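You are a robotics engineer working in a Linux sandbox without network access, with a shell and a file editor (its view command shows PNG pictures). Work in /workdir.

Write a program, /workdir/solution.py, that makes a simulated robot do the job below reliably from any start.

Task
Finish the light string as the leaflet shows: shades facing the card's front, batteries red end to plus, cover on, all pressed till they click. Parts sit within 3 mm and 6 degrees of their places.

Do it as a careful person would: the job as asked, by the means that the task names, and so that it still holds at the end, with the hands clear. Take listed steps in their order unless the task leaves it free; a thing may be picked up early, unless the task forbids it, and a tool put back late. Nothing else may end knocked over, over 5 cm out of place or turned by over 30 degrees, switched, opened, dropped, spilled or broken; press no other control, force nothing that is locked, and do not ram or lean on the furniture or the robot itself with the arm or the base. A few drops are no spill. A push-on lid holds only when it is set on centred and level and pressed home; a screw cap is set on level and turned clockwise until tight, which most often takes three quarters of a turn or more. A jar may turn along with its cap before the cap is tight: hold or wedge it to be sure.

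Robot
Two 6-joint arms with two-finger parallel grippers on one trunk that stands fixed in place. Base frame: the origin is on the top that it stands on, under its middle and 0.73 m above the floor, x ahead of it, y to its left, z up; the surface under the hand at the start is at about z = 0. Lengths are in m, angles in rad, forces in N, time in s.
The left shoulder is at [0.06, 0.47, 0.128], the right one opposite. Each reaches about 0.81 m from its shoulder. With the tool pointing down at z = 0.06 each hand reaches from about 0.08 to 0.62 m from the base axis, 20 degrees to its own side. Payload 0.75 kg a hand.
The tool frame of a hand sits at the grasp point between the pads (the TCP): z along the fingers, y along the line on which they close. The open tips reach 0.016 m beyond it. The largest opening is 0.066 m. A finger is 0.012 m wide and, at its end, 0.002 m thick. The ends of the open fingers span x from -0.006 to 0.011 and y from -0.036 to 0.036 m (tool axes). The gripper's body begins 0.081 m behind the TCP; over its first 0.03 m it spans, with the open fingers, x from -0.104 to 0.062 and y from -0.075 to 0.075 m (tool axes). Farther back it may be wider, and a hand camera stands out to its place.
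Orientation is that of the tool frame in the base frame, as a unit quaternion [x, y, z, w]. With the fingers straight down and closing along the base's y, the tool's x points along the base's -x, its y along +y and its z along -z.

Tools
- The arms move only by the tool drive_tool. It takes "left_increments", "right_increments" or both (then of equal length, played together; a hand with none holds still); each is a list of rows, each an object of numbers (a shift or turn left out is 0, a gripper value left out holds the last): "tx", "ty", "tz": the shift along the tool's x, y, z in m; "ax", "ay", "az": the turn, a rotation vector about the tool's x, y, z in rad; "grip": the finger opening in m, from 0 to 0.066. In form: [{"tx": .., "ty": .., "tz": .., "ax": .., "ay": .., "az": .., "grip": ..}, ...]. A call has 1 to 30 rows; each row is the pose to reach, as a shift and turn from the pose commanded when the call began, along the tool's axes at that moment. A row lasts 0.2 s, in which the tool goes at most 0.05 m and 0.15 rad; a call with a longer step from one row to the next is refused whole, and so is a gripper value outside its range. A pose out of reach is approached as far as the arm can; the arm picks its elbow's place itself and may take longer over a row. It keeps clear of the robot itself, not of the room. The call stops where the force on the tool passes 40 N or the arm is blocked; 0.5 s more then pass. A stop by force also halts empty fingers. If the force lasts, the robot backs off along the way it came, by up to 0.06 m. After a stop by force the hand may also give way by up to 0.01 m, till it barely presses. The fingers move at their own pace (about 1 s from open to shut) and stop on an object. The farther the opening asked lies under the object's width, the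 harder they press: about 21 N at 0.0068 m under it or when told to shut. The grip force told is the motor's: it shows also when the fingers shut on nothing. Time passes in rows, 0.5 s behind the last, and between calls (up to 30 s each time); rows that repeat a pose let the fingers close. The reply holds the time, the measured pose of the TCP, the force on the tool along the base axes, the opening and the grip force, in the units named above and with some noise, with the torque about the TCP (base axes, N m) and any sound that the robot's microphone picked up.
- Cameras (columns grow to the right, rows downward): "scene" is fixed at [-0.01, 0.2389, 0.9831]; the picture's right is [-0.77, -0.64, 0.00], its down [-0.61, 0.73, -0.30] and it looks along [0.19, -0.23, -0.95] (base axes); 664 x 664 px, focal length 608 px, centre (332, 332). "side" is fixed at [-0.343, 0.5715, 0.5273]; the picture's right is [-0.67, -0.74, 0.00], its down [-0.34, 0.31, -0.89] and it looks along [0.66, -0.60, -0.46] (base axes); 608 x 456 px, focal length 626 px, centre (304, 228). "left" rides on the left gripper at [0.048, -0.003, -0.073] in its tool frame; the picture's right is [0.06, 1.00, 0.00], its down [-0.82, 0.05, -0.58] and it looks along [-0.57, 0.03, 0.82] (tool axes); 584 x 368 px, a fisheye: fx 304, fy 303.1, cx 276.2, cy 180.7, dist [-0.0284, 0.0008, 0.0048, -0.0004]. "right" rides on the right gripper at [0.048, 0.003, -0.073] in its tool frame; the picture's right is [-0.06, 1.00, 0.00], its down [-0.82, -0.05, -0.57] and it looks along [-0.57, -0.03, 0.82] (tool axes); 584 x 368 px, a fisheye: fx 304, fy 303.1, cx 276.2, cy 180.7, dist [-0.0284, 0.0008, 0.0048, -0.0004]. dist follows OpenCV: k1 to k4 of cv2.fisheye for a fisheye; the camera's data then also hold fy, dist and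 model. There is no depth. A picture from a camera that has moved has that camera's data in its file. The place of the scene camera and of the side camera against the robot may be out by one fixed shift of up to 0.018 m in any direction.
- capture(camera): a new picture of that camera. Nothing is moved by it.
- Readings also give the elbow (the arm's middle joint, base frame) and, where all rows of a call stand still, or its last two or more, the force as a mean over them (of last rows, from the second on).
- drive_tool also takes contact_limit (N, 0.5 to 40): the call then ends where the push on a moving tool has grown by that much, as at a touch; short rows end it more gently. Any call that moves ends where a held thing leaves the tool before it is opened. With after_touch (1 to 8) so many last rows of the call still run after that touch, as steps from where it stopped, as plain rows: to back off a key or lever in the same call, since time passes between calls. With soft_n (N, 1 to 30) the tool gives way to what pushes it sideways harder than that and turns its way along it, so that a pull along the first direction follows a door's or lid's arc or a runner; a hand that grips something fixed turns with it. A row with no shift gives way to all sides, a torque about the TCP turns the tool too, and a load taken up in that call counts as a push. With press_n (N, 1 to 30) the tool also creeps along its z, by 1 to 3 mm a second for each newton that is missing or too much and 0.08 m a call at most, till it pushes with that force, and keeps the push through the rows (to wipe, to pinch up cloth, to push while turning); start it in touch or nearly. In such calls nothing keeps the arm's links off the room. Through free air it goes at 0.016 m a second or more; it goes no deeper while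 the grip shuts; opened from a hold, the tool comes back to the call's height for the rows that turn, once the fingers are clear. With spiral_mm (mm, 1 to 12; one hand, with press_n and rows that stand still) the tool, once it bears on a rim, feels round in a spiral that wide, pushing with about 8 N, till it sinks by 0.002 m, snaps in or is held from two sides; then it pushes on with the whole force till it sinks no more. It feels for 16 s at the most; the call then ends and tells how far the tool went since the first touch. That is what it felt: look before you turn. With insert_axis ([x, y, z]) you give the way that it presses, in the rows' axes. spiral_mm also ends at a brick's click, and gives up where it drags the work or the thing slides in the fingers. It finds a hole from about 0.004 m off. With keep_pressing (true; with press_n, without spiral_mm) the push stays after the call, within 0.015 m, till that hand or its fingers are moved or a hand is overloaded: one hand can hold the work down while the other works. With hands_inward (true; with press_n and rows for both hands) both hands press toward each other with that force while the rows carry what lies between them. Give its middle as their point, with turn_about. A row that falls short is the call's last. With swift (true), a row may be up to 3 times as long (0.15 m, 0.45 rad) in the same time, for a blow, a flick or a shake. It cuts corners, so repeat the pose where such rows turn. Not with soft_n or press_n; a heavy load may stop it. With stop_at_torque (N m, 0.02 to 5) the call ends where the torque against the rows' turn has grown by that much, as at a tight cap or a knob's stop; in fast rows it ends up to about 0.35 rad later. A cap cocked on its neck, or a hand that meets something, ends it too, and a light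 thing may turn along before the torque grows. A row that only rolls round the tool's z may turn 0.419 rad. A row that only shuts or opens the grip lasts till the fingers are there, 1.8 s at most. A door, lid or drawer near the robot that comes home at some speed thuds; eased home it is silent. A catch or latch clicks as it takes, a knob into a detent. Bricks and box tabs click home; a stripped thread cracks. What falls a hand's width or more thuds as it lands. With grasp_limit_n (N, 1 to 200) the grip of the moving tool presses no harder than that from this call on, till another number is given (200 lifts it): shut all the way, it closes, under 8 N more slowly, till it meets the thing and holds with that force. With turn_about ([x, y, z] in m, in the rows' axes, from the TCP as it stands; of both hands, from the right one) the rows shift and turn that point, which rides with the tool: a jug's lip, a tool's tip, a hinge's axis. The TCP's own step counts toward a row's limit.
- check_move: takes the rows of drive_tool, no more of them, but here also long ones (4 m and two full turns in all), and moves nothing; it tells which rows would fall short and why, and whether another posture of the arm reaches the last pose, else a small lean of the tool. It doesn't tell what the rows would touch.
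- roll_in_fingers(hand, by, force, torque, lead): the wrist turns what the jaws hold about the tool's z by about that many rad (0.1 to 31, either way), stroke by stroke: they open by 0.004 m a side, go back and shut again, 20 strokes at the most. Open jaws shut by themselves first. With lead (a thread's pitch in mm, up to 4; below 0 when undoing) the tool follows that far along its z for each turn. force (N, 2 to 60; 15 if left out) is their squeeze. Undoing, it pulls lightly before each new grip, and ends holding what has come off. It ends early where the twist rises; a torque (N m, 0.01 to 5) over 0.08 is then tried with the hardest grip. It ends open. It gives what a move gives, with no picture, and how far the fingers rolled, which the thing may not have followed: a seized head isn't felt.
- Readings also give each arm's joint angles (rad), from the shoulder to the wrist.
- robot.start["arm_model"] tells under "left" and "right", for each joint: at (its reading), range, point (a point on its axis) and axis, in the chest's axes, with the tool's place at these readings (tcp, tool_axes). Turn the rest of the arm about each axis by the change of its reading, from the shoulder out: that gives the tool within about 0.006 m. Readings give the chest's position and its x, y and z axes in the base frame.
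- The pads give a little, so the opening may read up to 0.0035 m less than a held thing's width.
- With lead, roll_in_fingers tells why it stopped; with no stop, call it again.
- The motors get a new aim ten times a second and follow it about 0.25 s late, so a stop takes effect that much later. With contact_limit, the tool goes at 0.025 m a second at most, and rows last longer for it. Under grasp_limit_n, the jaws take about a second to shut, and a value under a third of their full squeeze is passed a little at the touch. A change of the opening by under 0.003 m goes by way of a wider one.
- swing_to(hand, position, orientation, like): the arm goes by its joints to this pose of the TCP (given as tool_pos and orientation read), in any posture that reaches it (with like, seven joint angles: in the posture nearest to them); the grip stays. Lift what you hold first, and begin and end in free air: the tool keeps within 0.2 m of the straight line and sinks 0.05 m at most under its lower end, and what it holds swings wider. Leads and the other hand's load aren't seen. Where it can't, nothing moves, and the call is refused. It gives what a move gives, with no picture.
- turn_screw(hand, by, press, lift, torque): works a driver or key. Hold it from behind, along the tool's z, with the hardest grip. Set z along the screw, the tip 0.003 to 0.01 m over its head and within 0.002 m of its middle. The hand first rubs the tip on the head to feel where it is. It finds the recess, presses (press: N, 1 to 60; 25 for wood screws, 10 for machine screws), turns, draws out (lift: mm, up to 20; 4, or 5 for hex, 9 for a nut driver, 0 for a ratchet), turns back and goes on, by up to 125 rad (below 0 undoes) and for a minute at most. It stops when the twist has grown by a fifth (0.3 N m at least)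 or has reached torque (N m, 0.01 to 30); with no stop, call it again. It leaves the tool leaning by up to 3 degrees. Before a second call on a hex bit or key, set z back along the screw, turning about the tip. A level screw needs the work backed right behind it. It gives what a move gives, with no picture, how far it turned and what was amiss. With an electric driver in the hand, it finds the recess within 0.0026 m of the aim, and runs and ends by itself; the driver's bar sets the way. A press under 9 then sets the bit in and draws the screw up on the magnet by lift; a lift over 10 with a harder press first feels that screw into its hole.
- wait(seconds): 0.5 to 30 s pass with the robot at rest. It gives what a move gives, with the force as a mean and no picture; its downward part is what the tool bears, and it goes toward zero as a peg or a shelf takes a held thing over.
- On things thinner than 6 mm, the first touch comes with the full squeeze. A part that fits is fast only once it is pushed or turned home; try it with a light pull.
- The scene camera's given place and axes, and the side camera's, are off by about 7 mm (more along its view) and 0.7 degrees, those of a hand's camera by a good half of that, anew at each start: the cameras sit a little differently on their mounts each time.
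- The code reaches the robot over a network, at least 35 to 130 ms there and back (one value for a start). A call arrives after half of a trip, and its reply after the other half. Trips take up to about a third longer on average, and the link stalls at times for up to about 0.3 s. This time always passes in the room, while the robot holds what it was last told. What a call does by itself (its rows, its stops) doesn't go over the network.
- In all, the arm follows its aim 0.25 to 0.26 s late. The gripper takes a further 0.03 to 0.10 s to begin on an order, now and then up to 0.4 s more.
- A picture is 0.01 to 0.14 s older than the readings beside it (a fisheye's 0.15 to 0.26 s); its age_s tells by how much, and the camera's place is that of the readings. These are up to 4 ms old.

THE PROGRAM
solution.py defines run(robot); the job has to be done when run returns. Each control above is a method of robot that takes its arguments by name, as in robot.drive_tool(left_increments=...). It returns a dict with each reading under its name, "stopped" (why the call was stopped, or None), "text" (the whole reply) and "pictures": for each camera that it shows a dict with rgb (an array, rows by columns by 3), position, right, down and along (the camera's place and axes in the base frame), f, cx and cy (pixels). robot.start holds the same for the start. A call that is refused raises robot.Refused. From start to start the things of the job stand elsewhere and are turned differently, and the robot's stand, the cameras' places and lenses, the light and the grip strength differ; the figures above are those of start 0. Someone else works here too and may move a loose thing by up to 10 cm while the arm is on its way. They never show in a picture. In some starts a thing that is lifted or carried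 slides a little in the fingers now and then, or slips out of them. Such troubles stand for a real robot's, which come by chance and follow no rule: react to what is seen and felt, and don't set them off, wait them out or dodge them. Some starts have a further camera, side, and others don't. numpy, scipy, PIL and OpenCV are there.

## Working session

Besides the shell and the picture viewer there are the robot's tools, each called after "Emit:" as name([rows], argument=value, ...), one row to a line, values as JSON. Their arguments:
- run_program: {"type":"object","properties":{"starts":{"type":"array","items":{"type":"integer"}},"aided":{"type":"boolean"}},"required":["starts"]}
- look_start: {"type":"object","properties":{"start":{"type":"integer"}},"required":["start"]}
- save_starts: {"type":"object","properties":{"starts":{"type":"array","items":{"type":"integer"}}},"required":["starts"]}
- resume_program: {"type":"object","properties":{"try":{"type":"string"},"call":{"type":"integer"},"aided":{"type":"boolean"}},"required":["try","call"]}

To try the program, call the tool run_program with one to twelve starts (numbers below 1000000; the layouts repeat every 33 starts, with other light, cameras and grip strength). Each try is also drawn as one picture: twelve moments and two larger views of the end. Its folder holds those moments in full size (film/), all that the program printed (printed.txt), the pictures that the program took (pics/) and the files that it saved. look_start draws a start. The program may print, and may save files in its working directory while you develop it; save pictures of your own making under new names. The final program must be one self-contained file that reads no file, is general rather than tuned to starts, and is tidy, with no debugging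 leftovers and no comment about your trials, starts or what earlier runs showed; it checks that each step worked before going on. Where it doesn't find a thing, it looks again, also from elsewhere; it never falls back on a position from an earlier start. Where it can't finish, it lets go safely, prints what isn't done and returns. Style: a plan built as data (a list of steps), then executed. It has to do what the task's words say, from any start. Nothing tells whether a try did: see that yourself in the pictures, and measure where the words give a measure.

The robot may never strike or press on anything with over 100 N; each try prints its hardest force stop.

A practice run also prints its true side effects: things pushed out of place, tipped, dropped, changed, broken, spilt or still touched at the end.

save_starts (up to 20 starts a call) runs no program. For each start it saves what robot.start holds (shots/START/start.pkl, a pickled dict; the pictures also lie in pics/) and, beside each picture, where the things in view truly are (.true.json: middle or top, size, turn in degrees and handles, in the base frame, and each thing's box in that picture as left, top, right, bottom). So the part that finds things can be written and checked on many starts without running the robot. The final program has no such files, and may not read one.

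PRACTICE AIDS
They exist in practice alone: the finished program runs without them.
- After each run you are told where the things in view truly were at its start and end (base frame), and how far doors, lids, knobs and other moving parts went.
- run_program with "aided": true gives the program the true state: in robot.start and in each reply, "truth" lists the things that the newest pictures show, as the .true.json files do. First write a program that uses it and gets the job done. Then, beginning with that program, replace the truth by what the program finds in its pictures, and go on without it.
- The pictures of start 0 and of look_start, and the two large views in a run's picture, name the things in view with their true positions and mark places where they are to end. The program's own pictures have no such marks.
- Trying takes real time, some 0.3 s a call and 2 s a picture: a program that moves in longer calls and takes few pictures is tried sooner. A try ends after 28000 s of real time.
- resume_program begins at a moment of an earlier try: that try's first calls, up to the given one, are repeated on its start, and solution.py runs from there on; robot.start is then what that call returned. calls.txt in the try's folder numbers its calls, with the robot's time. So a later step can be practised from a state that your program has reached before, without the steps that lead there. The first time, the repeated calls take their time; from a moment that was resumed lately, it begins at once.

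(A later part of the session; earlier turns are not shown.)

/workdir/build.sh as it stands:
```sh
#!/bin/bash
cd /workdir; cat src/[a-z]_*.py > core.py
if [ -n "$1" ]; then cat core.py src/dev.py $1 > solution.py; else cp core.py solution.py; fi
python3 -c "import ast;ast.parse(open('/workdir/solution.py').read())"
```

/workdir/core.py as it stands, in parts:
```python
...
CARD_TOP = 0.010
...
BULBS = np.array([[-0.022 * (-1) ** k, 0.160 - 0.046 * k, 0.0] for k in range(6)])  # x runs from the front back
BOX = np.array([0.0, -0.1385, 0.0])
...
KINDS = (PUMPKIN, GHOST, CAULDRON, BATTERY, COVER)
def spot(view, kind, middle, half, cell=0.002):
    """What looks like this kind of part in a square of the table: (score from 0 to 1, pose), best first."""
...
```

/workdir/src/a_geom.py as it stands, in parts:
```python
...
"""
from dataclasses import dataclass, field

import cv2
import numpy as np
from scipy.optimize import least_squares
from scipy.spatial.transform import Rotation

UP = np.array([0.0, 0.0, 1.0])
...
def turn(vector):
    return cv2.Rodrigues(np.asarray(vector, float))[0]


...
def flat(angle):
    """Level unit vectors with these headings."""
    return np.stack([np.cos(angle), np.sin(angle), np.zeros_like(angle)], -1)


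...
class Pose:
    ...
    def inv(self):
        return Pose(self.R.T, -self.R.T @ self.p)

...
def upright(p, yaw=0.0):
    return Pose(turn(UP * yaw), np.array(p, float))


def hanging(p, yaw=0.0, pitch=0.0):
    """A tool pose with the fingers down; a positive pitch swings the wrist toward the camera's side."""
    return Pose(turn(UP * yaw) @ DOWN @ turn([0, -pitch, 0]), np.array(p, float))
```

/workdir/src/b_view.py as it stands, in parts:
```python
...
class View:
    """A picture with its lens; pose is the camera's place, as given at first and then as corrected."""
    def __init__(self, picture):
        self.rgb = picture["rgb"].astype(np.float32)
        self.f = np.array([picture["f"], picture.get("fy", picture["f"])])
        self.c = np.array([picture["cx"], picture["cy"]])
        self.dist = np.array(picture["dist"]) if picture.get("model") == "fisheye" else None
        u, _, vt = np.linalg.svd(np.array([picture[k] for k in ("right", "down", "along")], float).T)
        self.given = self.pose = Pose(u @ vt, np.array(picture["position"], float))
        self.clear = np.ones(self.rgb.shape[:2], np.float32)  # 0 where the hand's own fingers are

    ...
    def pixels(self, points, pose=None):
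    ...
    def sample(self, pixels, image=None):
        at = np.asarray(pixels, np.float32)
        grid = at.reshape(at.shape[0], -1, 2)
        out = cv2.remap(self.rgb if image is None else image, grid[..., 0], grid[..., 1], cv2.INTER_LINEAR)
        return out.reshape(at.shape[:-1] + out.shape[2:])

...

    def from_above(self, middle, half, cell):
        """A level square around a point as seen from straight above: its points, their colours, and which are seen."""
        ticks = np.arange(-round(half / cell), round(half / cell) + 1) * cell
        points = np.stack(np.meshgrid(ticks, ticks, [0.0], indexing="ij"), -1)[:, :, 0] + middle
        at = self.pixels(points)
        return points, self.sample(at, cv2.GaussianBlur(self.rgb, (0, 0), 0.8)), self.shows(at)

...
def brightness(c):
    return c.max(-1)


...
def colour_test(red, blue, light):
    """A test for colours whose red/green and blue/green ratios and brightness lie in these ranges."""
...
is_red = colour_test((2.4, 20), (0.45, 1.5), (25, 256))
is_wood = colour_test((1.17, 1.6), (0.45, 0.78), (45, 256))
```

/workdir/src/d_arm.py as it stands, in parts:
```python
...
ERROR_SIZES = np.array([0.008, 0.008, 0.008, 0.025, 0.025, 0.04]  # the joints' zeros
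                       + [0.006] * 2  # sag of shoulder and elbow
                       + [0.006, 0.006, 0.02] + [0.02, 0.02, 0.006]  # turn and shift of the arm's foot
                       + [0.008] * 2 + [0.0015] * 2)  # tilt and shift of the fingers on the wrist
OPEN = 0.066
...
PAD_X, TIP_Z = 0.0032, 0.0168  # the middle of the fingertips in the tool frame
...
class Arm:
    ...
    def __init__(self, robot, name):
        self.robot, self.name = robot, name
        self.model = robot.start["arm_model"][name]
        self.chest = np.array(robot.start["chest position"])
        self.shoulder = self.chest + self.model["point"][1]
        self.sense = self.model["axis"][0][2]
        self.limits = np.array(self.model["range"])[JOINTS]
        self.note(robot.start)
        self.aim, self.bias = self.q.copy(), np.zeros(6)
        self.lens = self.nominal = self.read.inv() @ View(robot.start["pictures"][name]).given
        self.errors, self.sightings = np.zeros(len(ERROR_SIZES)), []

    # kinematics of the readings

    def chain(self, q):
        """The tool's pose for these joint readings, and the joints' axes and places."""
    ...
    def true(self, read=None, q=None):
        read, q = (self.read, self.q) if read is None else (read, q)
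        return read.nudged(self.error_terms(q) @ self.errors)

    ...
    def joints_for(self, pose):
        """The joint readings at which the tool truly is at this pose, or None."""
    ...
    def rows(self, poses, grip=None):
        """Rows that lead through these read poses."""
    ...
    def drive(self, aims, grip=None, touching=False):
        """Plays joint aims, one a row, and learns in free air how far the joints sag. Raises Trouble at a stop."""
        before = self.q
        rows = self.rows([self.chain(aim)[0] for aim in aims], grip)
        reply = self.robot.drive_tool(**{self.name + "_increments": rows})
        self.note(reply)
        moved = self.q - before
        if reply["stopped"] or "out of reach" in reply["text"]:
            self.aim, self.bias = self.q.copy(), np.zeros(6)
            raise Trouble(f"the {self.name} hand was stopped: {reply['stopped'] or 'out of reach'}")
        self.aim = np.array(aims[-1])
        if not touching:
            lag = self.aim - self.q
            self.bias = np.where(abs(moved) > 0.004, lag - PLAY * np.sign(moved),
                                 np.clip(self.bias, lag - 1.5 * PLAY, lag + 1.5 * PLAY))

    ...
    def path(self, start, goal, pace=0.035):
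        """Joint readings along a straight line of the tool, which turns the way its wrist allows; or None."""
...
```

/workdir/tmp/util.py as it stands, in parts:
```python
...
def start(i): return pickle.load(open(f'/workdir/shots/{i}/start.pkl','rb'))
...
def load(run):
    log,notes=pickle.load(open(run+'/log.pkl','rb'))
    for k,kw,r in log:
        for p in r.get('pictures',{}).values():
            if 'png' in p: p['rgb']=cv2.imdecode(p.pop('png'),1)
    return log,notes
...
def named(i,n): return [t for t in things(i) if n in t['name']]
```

View /workdir/tmp/a.png

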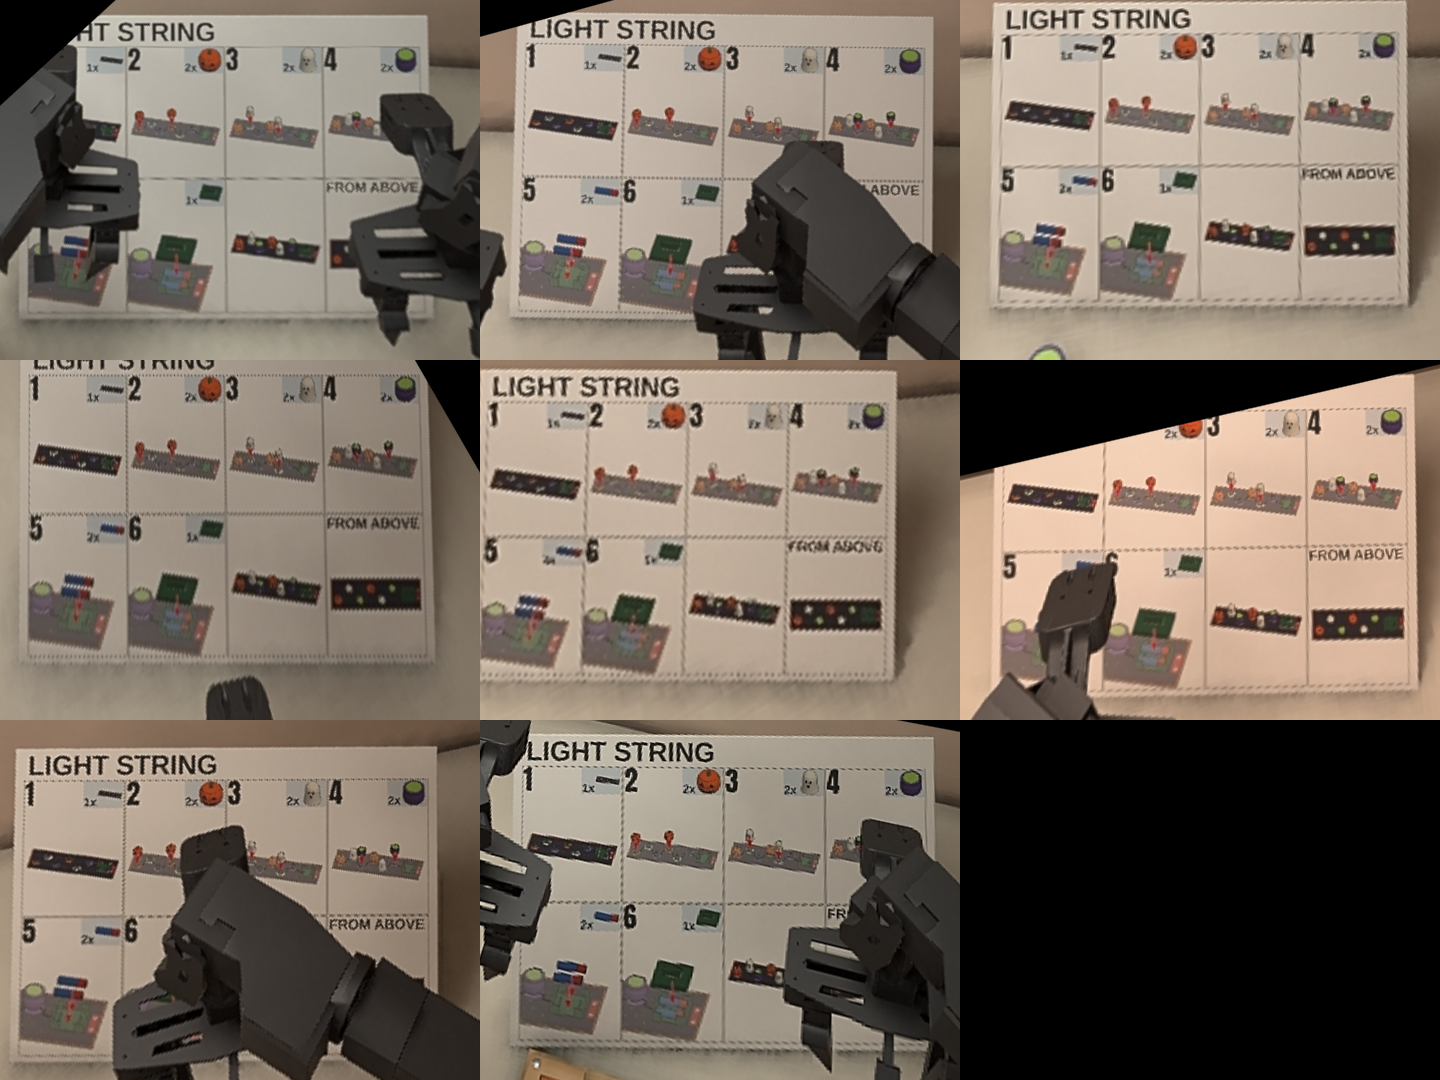

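```bash
cd /workdir
cat > src/f_room.py <<'EOF'
# ---------------------------------------------------------------- the room

LEAN = 0.47  # of the leaflet
SHEET = np.array([[0, 1, 0], [np.sin(LEAN), 0, np.cos(LEAN)]])  # its directions: to the left and up
LEAFLET_INK = [(y, 0.193) for y in (0.15, 0.05, -0.05, -0.15)] + [(0.155, 0.04), (0.055, 0.04), (-0.05, 0.07), (-0.15, 0.068)]
LEAFLET_BLANK = [(y, v) for y in (0.15, 0.05, -0.05, -0.15) for v in (0.16, 0.228, 0.105)] + [(-0.05, 0.035), (-0.15, 0.035)]
TABLE_END = 0.615  # from the card's middle to the right; a wall may stand there


def match_leaflet(view, card):
    """The middle of the leaflet's lower edge, from where it is printed and where blank, and how well that matches."""
    light = brightness(view.rgb)
    ink = (light < 0.75 * cv2.morphologyEx(light, cv2.MORPH_CLOSE, np.ones((41, 41), np.uint8))).astype(np.float32)
    strokes = [np.array([(y + d, v) for y, v in marks for d in (-0.032, -0.016, 0, 0.016, 0.032)]) @ SHEET
               for marks in (LEAFLET_INK, LEAFLET_BLANK)]
    places = np.mgrid[0.07:0.3:0.004, -0.25:0.25:0.008, 0:1].reshape(3, -1).T + card.p * [1, 1, 0]
    best = (0.0, upright(places[0] * [1, 0, 0]))
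    for yaw in np.radians(np.arange(-24, 25, 2)):
        inked, blank = (view.sample(view.pixels(places[:, None] + s @ turn(UP * yaw).T), ink).mean(1) for s in strokes)
        score = inked - 1.5 * blank
        if score.max() > best[0]:
            best = (score.max(), upright(places[score.argmax()], yaw))
    return best[::-1]


def hand_points(width):
    """Points on the outside of the fingers and the gripper's body, in the tool frame."""
    fingers = [[x, side * (width / 2 + y), TIP_Z - back] for back in np.arange(0, 0.061, 0.01) for side in (-1, 1)
               for x in (-0.0016 - 0.168 * back, 0.0081 + 0.238 * back) for y in (0, 0.0021 + 0.305 * back)]
    corners = np.array([[-0.104, 0.03], [-0.04, 0.075], [0.025, 0.075], [0.065, 0.03]])
    corners = np.vstack([corners, corners[::-1] * [1, -1]])
    rim = np.vstack([a + s * (b - a) for a, b in zip(corners, np.roll(corners, -1, 0)) for s in (0, 0.25, 0.5, 0.75)])
    return np.vstack([fingers] + [np.c_[rim, np.full(len(rim), z)] for z in (-0.075, -0.115)])


@dataclass(eq=False)
class Part:
    kind: Kind
    pose: Pose
    score: float = 1.0  # how sure it is that this is such a part
    studied: bool = False  # whether a hand camera has measured its place
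    turned: bool = False  # whether it is known which way it is turned
    clicked: bool = False

    def solid(self):
        x, y, top = self.kind.extent
        round_ = self.kind.marks[0][3] is None
        return (self.pose, (0, 0), x, self.pose.p[2] + top) if round_ else (self.pose, (x, y), 0, self.pose.p[2] + top)


class Room:
    """What is known of the table: the card, the leaflet, the parts, and how near a hand would come to them."""

    def __init__(self, card, leaflet):
        self.card, self.leaflet = card, leaflet
        self.loose, self.fitted, self.mistaken = [], [], []
        self.holder = (card, (0.077, 0.207), 0, CARD_TOP + 0.003)
        mast = upright([0, 0, 0])
        self.fixtures = [self.holder, (card @ upright(BOX), (0.0265, 0.0285), 0, CARD_TOP + 0.019),
                         (mast, (0, 0), 0.05, 0.07), (mast, (0, 0), 0.025, 1.0)]
        self.fixtures += [(card @ upright(bulb), (0, 0), 0.006, CARD_TOP + 0.029) for bulb in BULBS]

    @staticmethod
    def gaps(points, solid):
        """Distances from an upright solid, given by pose, half sizes, rounding and the height of its top."""
        pose, half, radius, top = solid
        x = abs((points - pose.p) @ turn(UP * pose.yaw))[:, :2] - half
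        side, over = np.linalg.norm(x.clip(0), axis=1) + x.max(1).clip(None, 0) - radius, points[:, 2] - top
        return np.where((side > 0) & (over > 0), np.hypot(side, over), np.maximum(side, over))

    def bounds(self, points):
        """Distances from the leaflet and the table's end."""
        x, y, z = (self.leaflet.inv() @ points).T
        leaflet = np.max([z * np.sin(LEAN) - x * np.cos(LEAN), abs(y) - 0.21, z - 0.265, x - 0.2], 0) - 0.012
        return np.minimum(leaflet, points[:, 1] - self.card.p[1] + TABLE_END)

    def solids(self, arm, but=None):
        base = [(upright(arm.foot), (0, 0), radius, top) for radius, top in ((0.11, 0.02), (0.08, 0.06), (0.06, 0.25))]
        return self.fixtures + base + [part.solid() for part in self.loose + self.fitted if part is not but]

    def clearance(self, arm, q, width, but=None, bounds_only=False):
        """How near the hand, its load and the elbow come to anything at these joint readings; below 0 if they can't."""
        if q is None:
            return -1.0
        tool = arm.true(arm.chain(q)[0], q)
        if np.linalg.norm((tool @ [0, 0, -0.12] - arm.foot)[:2]) < 0.155:
            return -1.0
        points = tool @ hand_points(width)
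        if arm.load and not bounds_only:
            points = np.vstack([points, tool @ arm.load.pose @ arm.load.kind.cloud[::7]])
        bearing = arm.sense * q[0]
        elbow = arm.foot + 0.4 * UP + (0.3 * np.sin(q[1]) - 0.018) * flat(bearing)
        least = self.bounds(np.vstack([points, elbow + 0.04 * flat(bearing + np.array([-1, 1]) * np.pi / 2)])).min()
        if bounds_only:
            return least
        return min(least, *(self.gaps(points, solid).min() for solid in self.solids(arm, but)))

    def allows(self, arm, tool, width=OPEN, margin=0.008, **options):
        return self.clearance(arm, arm.joints_for(tool), width, **options) > margin

    def sightings(self, view, kind, middle, half, least):
        """Parts of this kind that a view seems to show in a square of the table, off the card and the leaflet."""
        found = []
        for score, pose in spot(view, kind, middle, half):
            at = pose.p[None]
            if score > least and self.gaps(at, self.holder)[0] > -0.005 and self.bounds(at)[0] > -0.02:
                found.append(Part(kind, pose, score))
        return found

    def take_stock(self, view, middle, half):
        """Adds the parts that a view shows and that aren't known yet."""
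        view.hide(self.leaflet @ (np.mgrid[-0.22:0.23:0.04, 0:0.31:0.03].reshape(2, -1).T @ SHEET))
        for kind in KINDS:
            for part in self.sightings(view, kind, middle, half, 0.45):
                if not any(other.kind is kind and np.linalg.norm((other.pose.p - part.pose.p)[:2]) < 0.02
                           for other in self.loose + self.mistaken):
                    self.loose.append(part)

    def route(self, arm, goal, width):
        """Joint readings along a clear way to the goal: straight, else by way of a free place to turn; or None."""
        need = min(0.012, *(self.clearance(arm, q, width) - 0.002 for q in (arm.q, goal)))
        ways = [[]]
        for bearing, radius, height in product(arm.sense * np.array([(arm.q[0] + goal[0]) / 2, arm.q[0], goal[0]]),
                                               (0.3, 0.24, 0.38), (0.14,)):
            ways.append(hanging(arm.foot + radius * flat(bearing) + height * UP, bearing))
        for way in ways:
            stops = [arm.q, goal]
            if way:
                hub = arm.joints_for(way)
                if hub is None:
                    continue
                stops[1:1] = [np.r_[hub[:5], q[5]] for q in stops]
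            legs = [arm.path(a, b) for a, b in zip(stops, stops[1:])]
            if all(legs) and all(self.clearance(arm, q, width) > need for leg in legs for q in leg):
                return [arm.q] + [q for leg in legs for q in leg[1:]]
        return None


EOF
python3 - <<'EOF'
import re
p='/workdir/src/a_geom.py';s=open(p).read()
s=s.replace("from dataclasses import dataclass, field\n","from dataclasses import dataclass\nfrom itertools import product\n").replace("from scipy.optimize import least_squares\n","")
open(p,'w').write(s)
p='/workdir/src/b_view.py';s=open(p).read()
s=s.replace('''    def from_above(self''','''    def hide(self, points):
        """Marks what lies behind a convex thing with these points as not shown."""
        hull = cv2.convexHull(self.pixels(points).clip(-3000, 3000).round().astype(np.int32))
        cv2.fillConvexPoly(self.clear, hull, 0)
        cv2.polylines(self.clear, [hull], True, 0, 3)

    def from_above(self''')
s=s.replace("is_wood = colour_test((1.17, 1.6), (0.45, 0.78), (45, 256))\n","")
s=s.replace("# 0 where the hand's own fingers are","# 0 where something is in the way")
open(p,'w').write(s)
p='/workdir/src/d_arm.py';s=open(p).read()
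s=s.replace("        self.errors, self.sightings = np.zeros(len(ERROR_SIZES)), []\n","        self.errors, self.sightings = np.zeros(len(ERROR_SIZES)), []\n        self.load = None  # the part in the fingers, with its pose in the tool frame\n")
s=s.replace('''        reply = self.robot.drive_tool(**{self.name + "_increments": rows})''','''        reply = self.robot.drive_tool(**{self.name + "_increments": rows + 2 * rows[-1:]})''')
s=s.replace('"""Plays joint aims, one a row, and learns in free air how far the joints sag. Raises Trouble at a stop."""','"""Plays joint aims, one a row, and comes to rest; learns in free air how far the joints sag."""')
open(p,'w').write(s)
EOF
tail -c 200 src/b_view.py | cat -A | tail -5; ./build.sh
cat > tmp/q.py <<'EOF'
exec(open('/workdir/tmp/util.py').read())
import time
for i in range(40):
    if not named(i,'card'): c=np.array([.25,0,.01])
    else: c=np.array(named(i,'card')[0]['centre'])
    v=View(start(i)['pictures']['scene']);L=named(i,'leaflet')[0]
    f=upright(np.array(L['centre'])*[1,1,0],np.radians(L['yaw']+90))@upright([-.0965,0,0])
    t=time.time();p,s=match_leaflet(v,upright(c))
    print(i,'%.2f'%s,(f.inv()@p.p)[:2]*1000,'%.0f'%np.degrees(p.yaw-f.yaw),'%.1fs'%(time.time()-t))
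EOF
python3 tmp/q.py
```

```text
2), (0.2, 0.75), (55, 256))$
is_green = colour_test((0.3, 0.93), (0.3, 1.0), (12, 125))$
is_blue = colour_test((0.2, 0.93), (1.17, 3), (22, 256))$
is_red = colour_test((2.4, 20), (0.45, 1.5), (25, 256))$
0 0.68 [ 6.21 13.33] 2 0.6s
1 1.00 [ 8.06 -1.79] -1 0.6s
2 0.60 [ 12.29 103.49] -1 0.6s
3 0.52 [-2.33 -5.91] -2 0.6s
4 0.56 [11.73  7.96] 0 0.5s
5 0.73 [13.37 13.23] -2 0.5s
6 0.61 [  86.27 -328.92] -3 0.5s
7 0.50 [-4.15  2.73] 0 0.6s
8 0.50 [12.91  1.27] -4 0.5s
9 0.55 [  8.78 -11.9 ] -2 0.5s
10 0.48 [18.1   2.77] -3 0.5s
11 0.67 [3.87 2.04] 1 0.5s
12 0.98 [20.5  3. ] 0 0.5s
13 0.99 [18.22 15.64] -1 0.5s
14 1.00 [23.11  9.72] -2 0.4s
15 0.99 [11.55  2.97] 0 0.5s
16 0.88 [18.55  3.45] -2 0.4s
17 0.86 [ 2.38 11.62] -3 0.6s
18 0.98 [6.03 9.16] 0 0.5s
19 0.63 [21.82  7.23] -2 0.5s
20 0.68 [20.1  21.74] -1 0.6s
21 0.83 [-2.82 -7.98] 1 0.5s
22 0.59 [-9.44 32.1 ] 0 0.5s
23 0.57 [-4.51 10.98] -4 0.5s
24 0.70 [-8.36 17.02] -1 0.5s
25 0.69 [  9.87 -12.03] 2 0.6s
26 0.93 [-0.11 -7.24] 0 0.5s
27 0.60 [-5.11 14.86] -2 0.6s
28 0.54 [192.37 293.79] -17 0.5s
29 0.71 [-5.45 19.59] -4 0.5s
30 0.98 [25.6   6.24] -1 0.5s
31 0.99 [12.5  43.46] -2 0.6s
32 0.72 [-9.16  7.18] -1 0.5s
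33 0.48 [23.85 36.16] -2 0.5s
34 0.60 [7.08 6.15] -1 0.5s
35 0.84 [-21.38   8.06] 1 0.5s
36 0.75 [21.05  3.75] -4 0.5s
37 0.90 [7.45 0.11] 0 0.5s
38 0.53 [  3.08 -11.54] 2 0.5s
39 0.84 [ 3.16 -4.12] -1 0.5s
```

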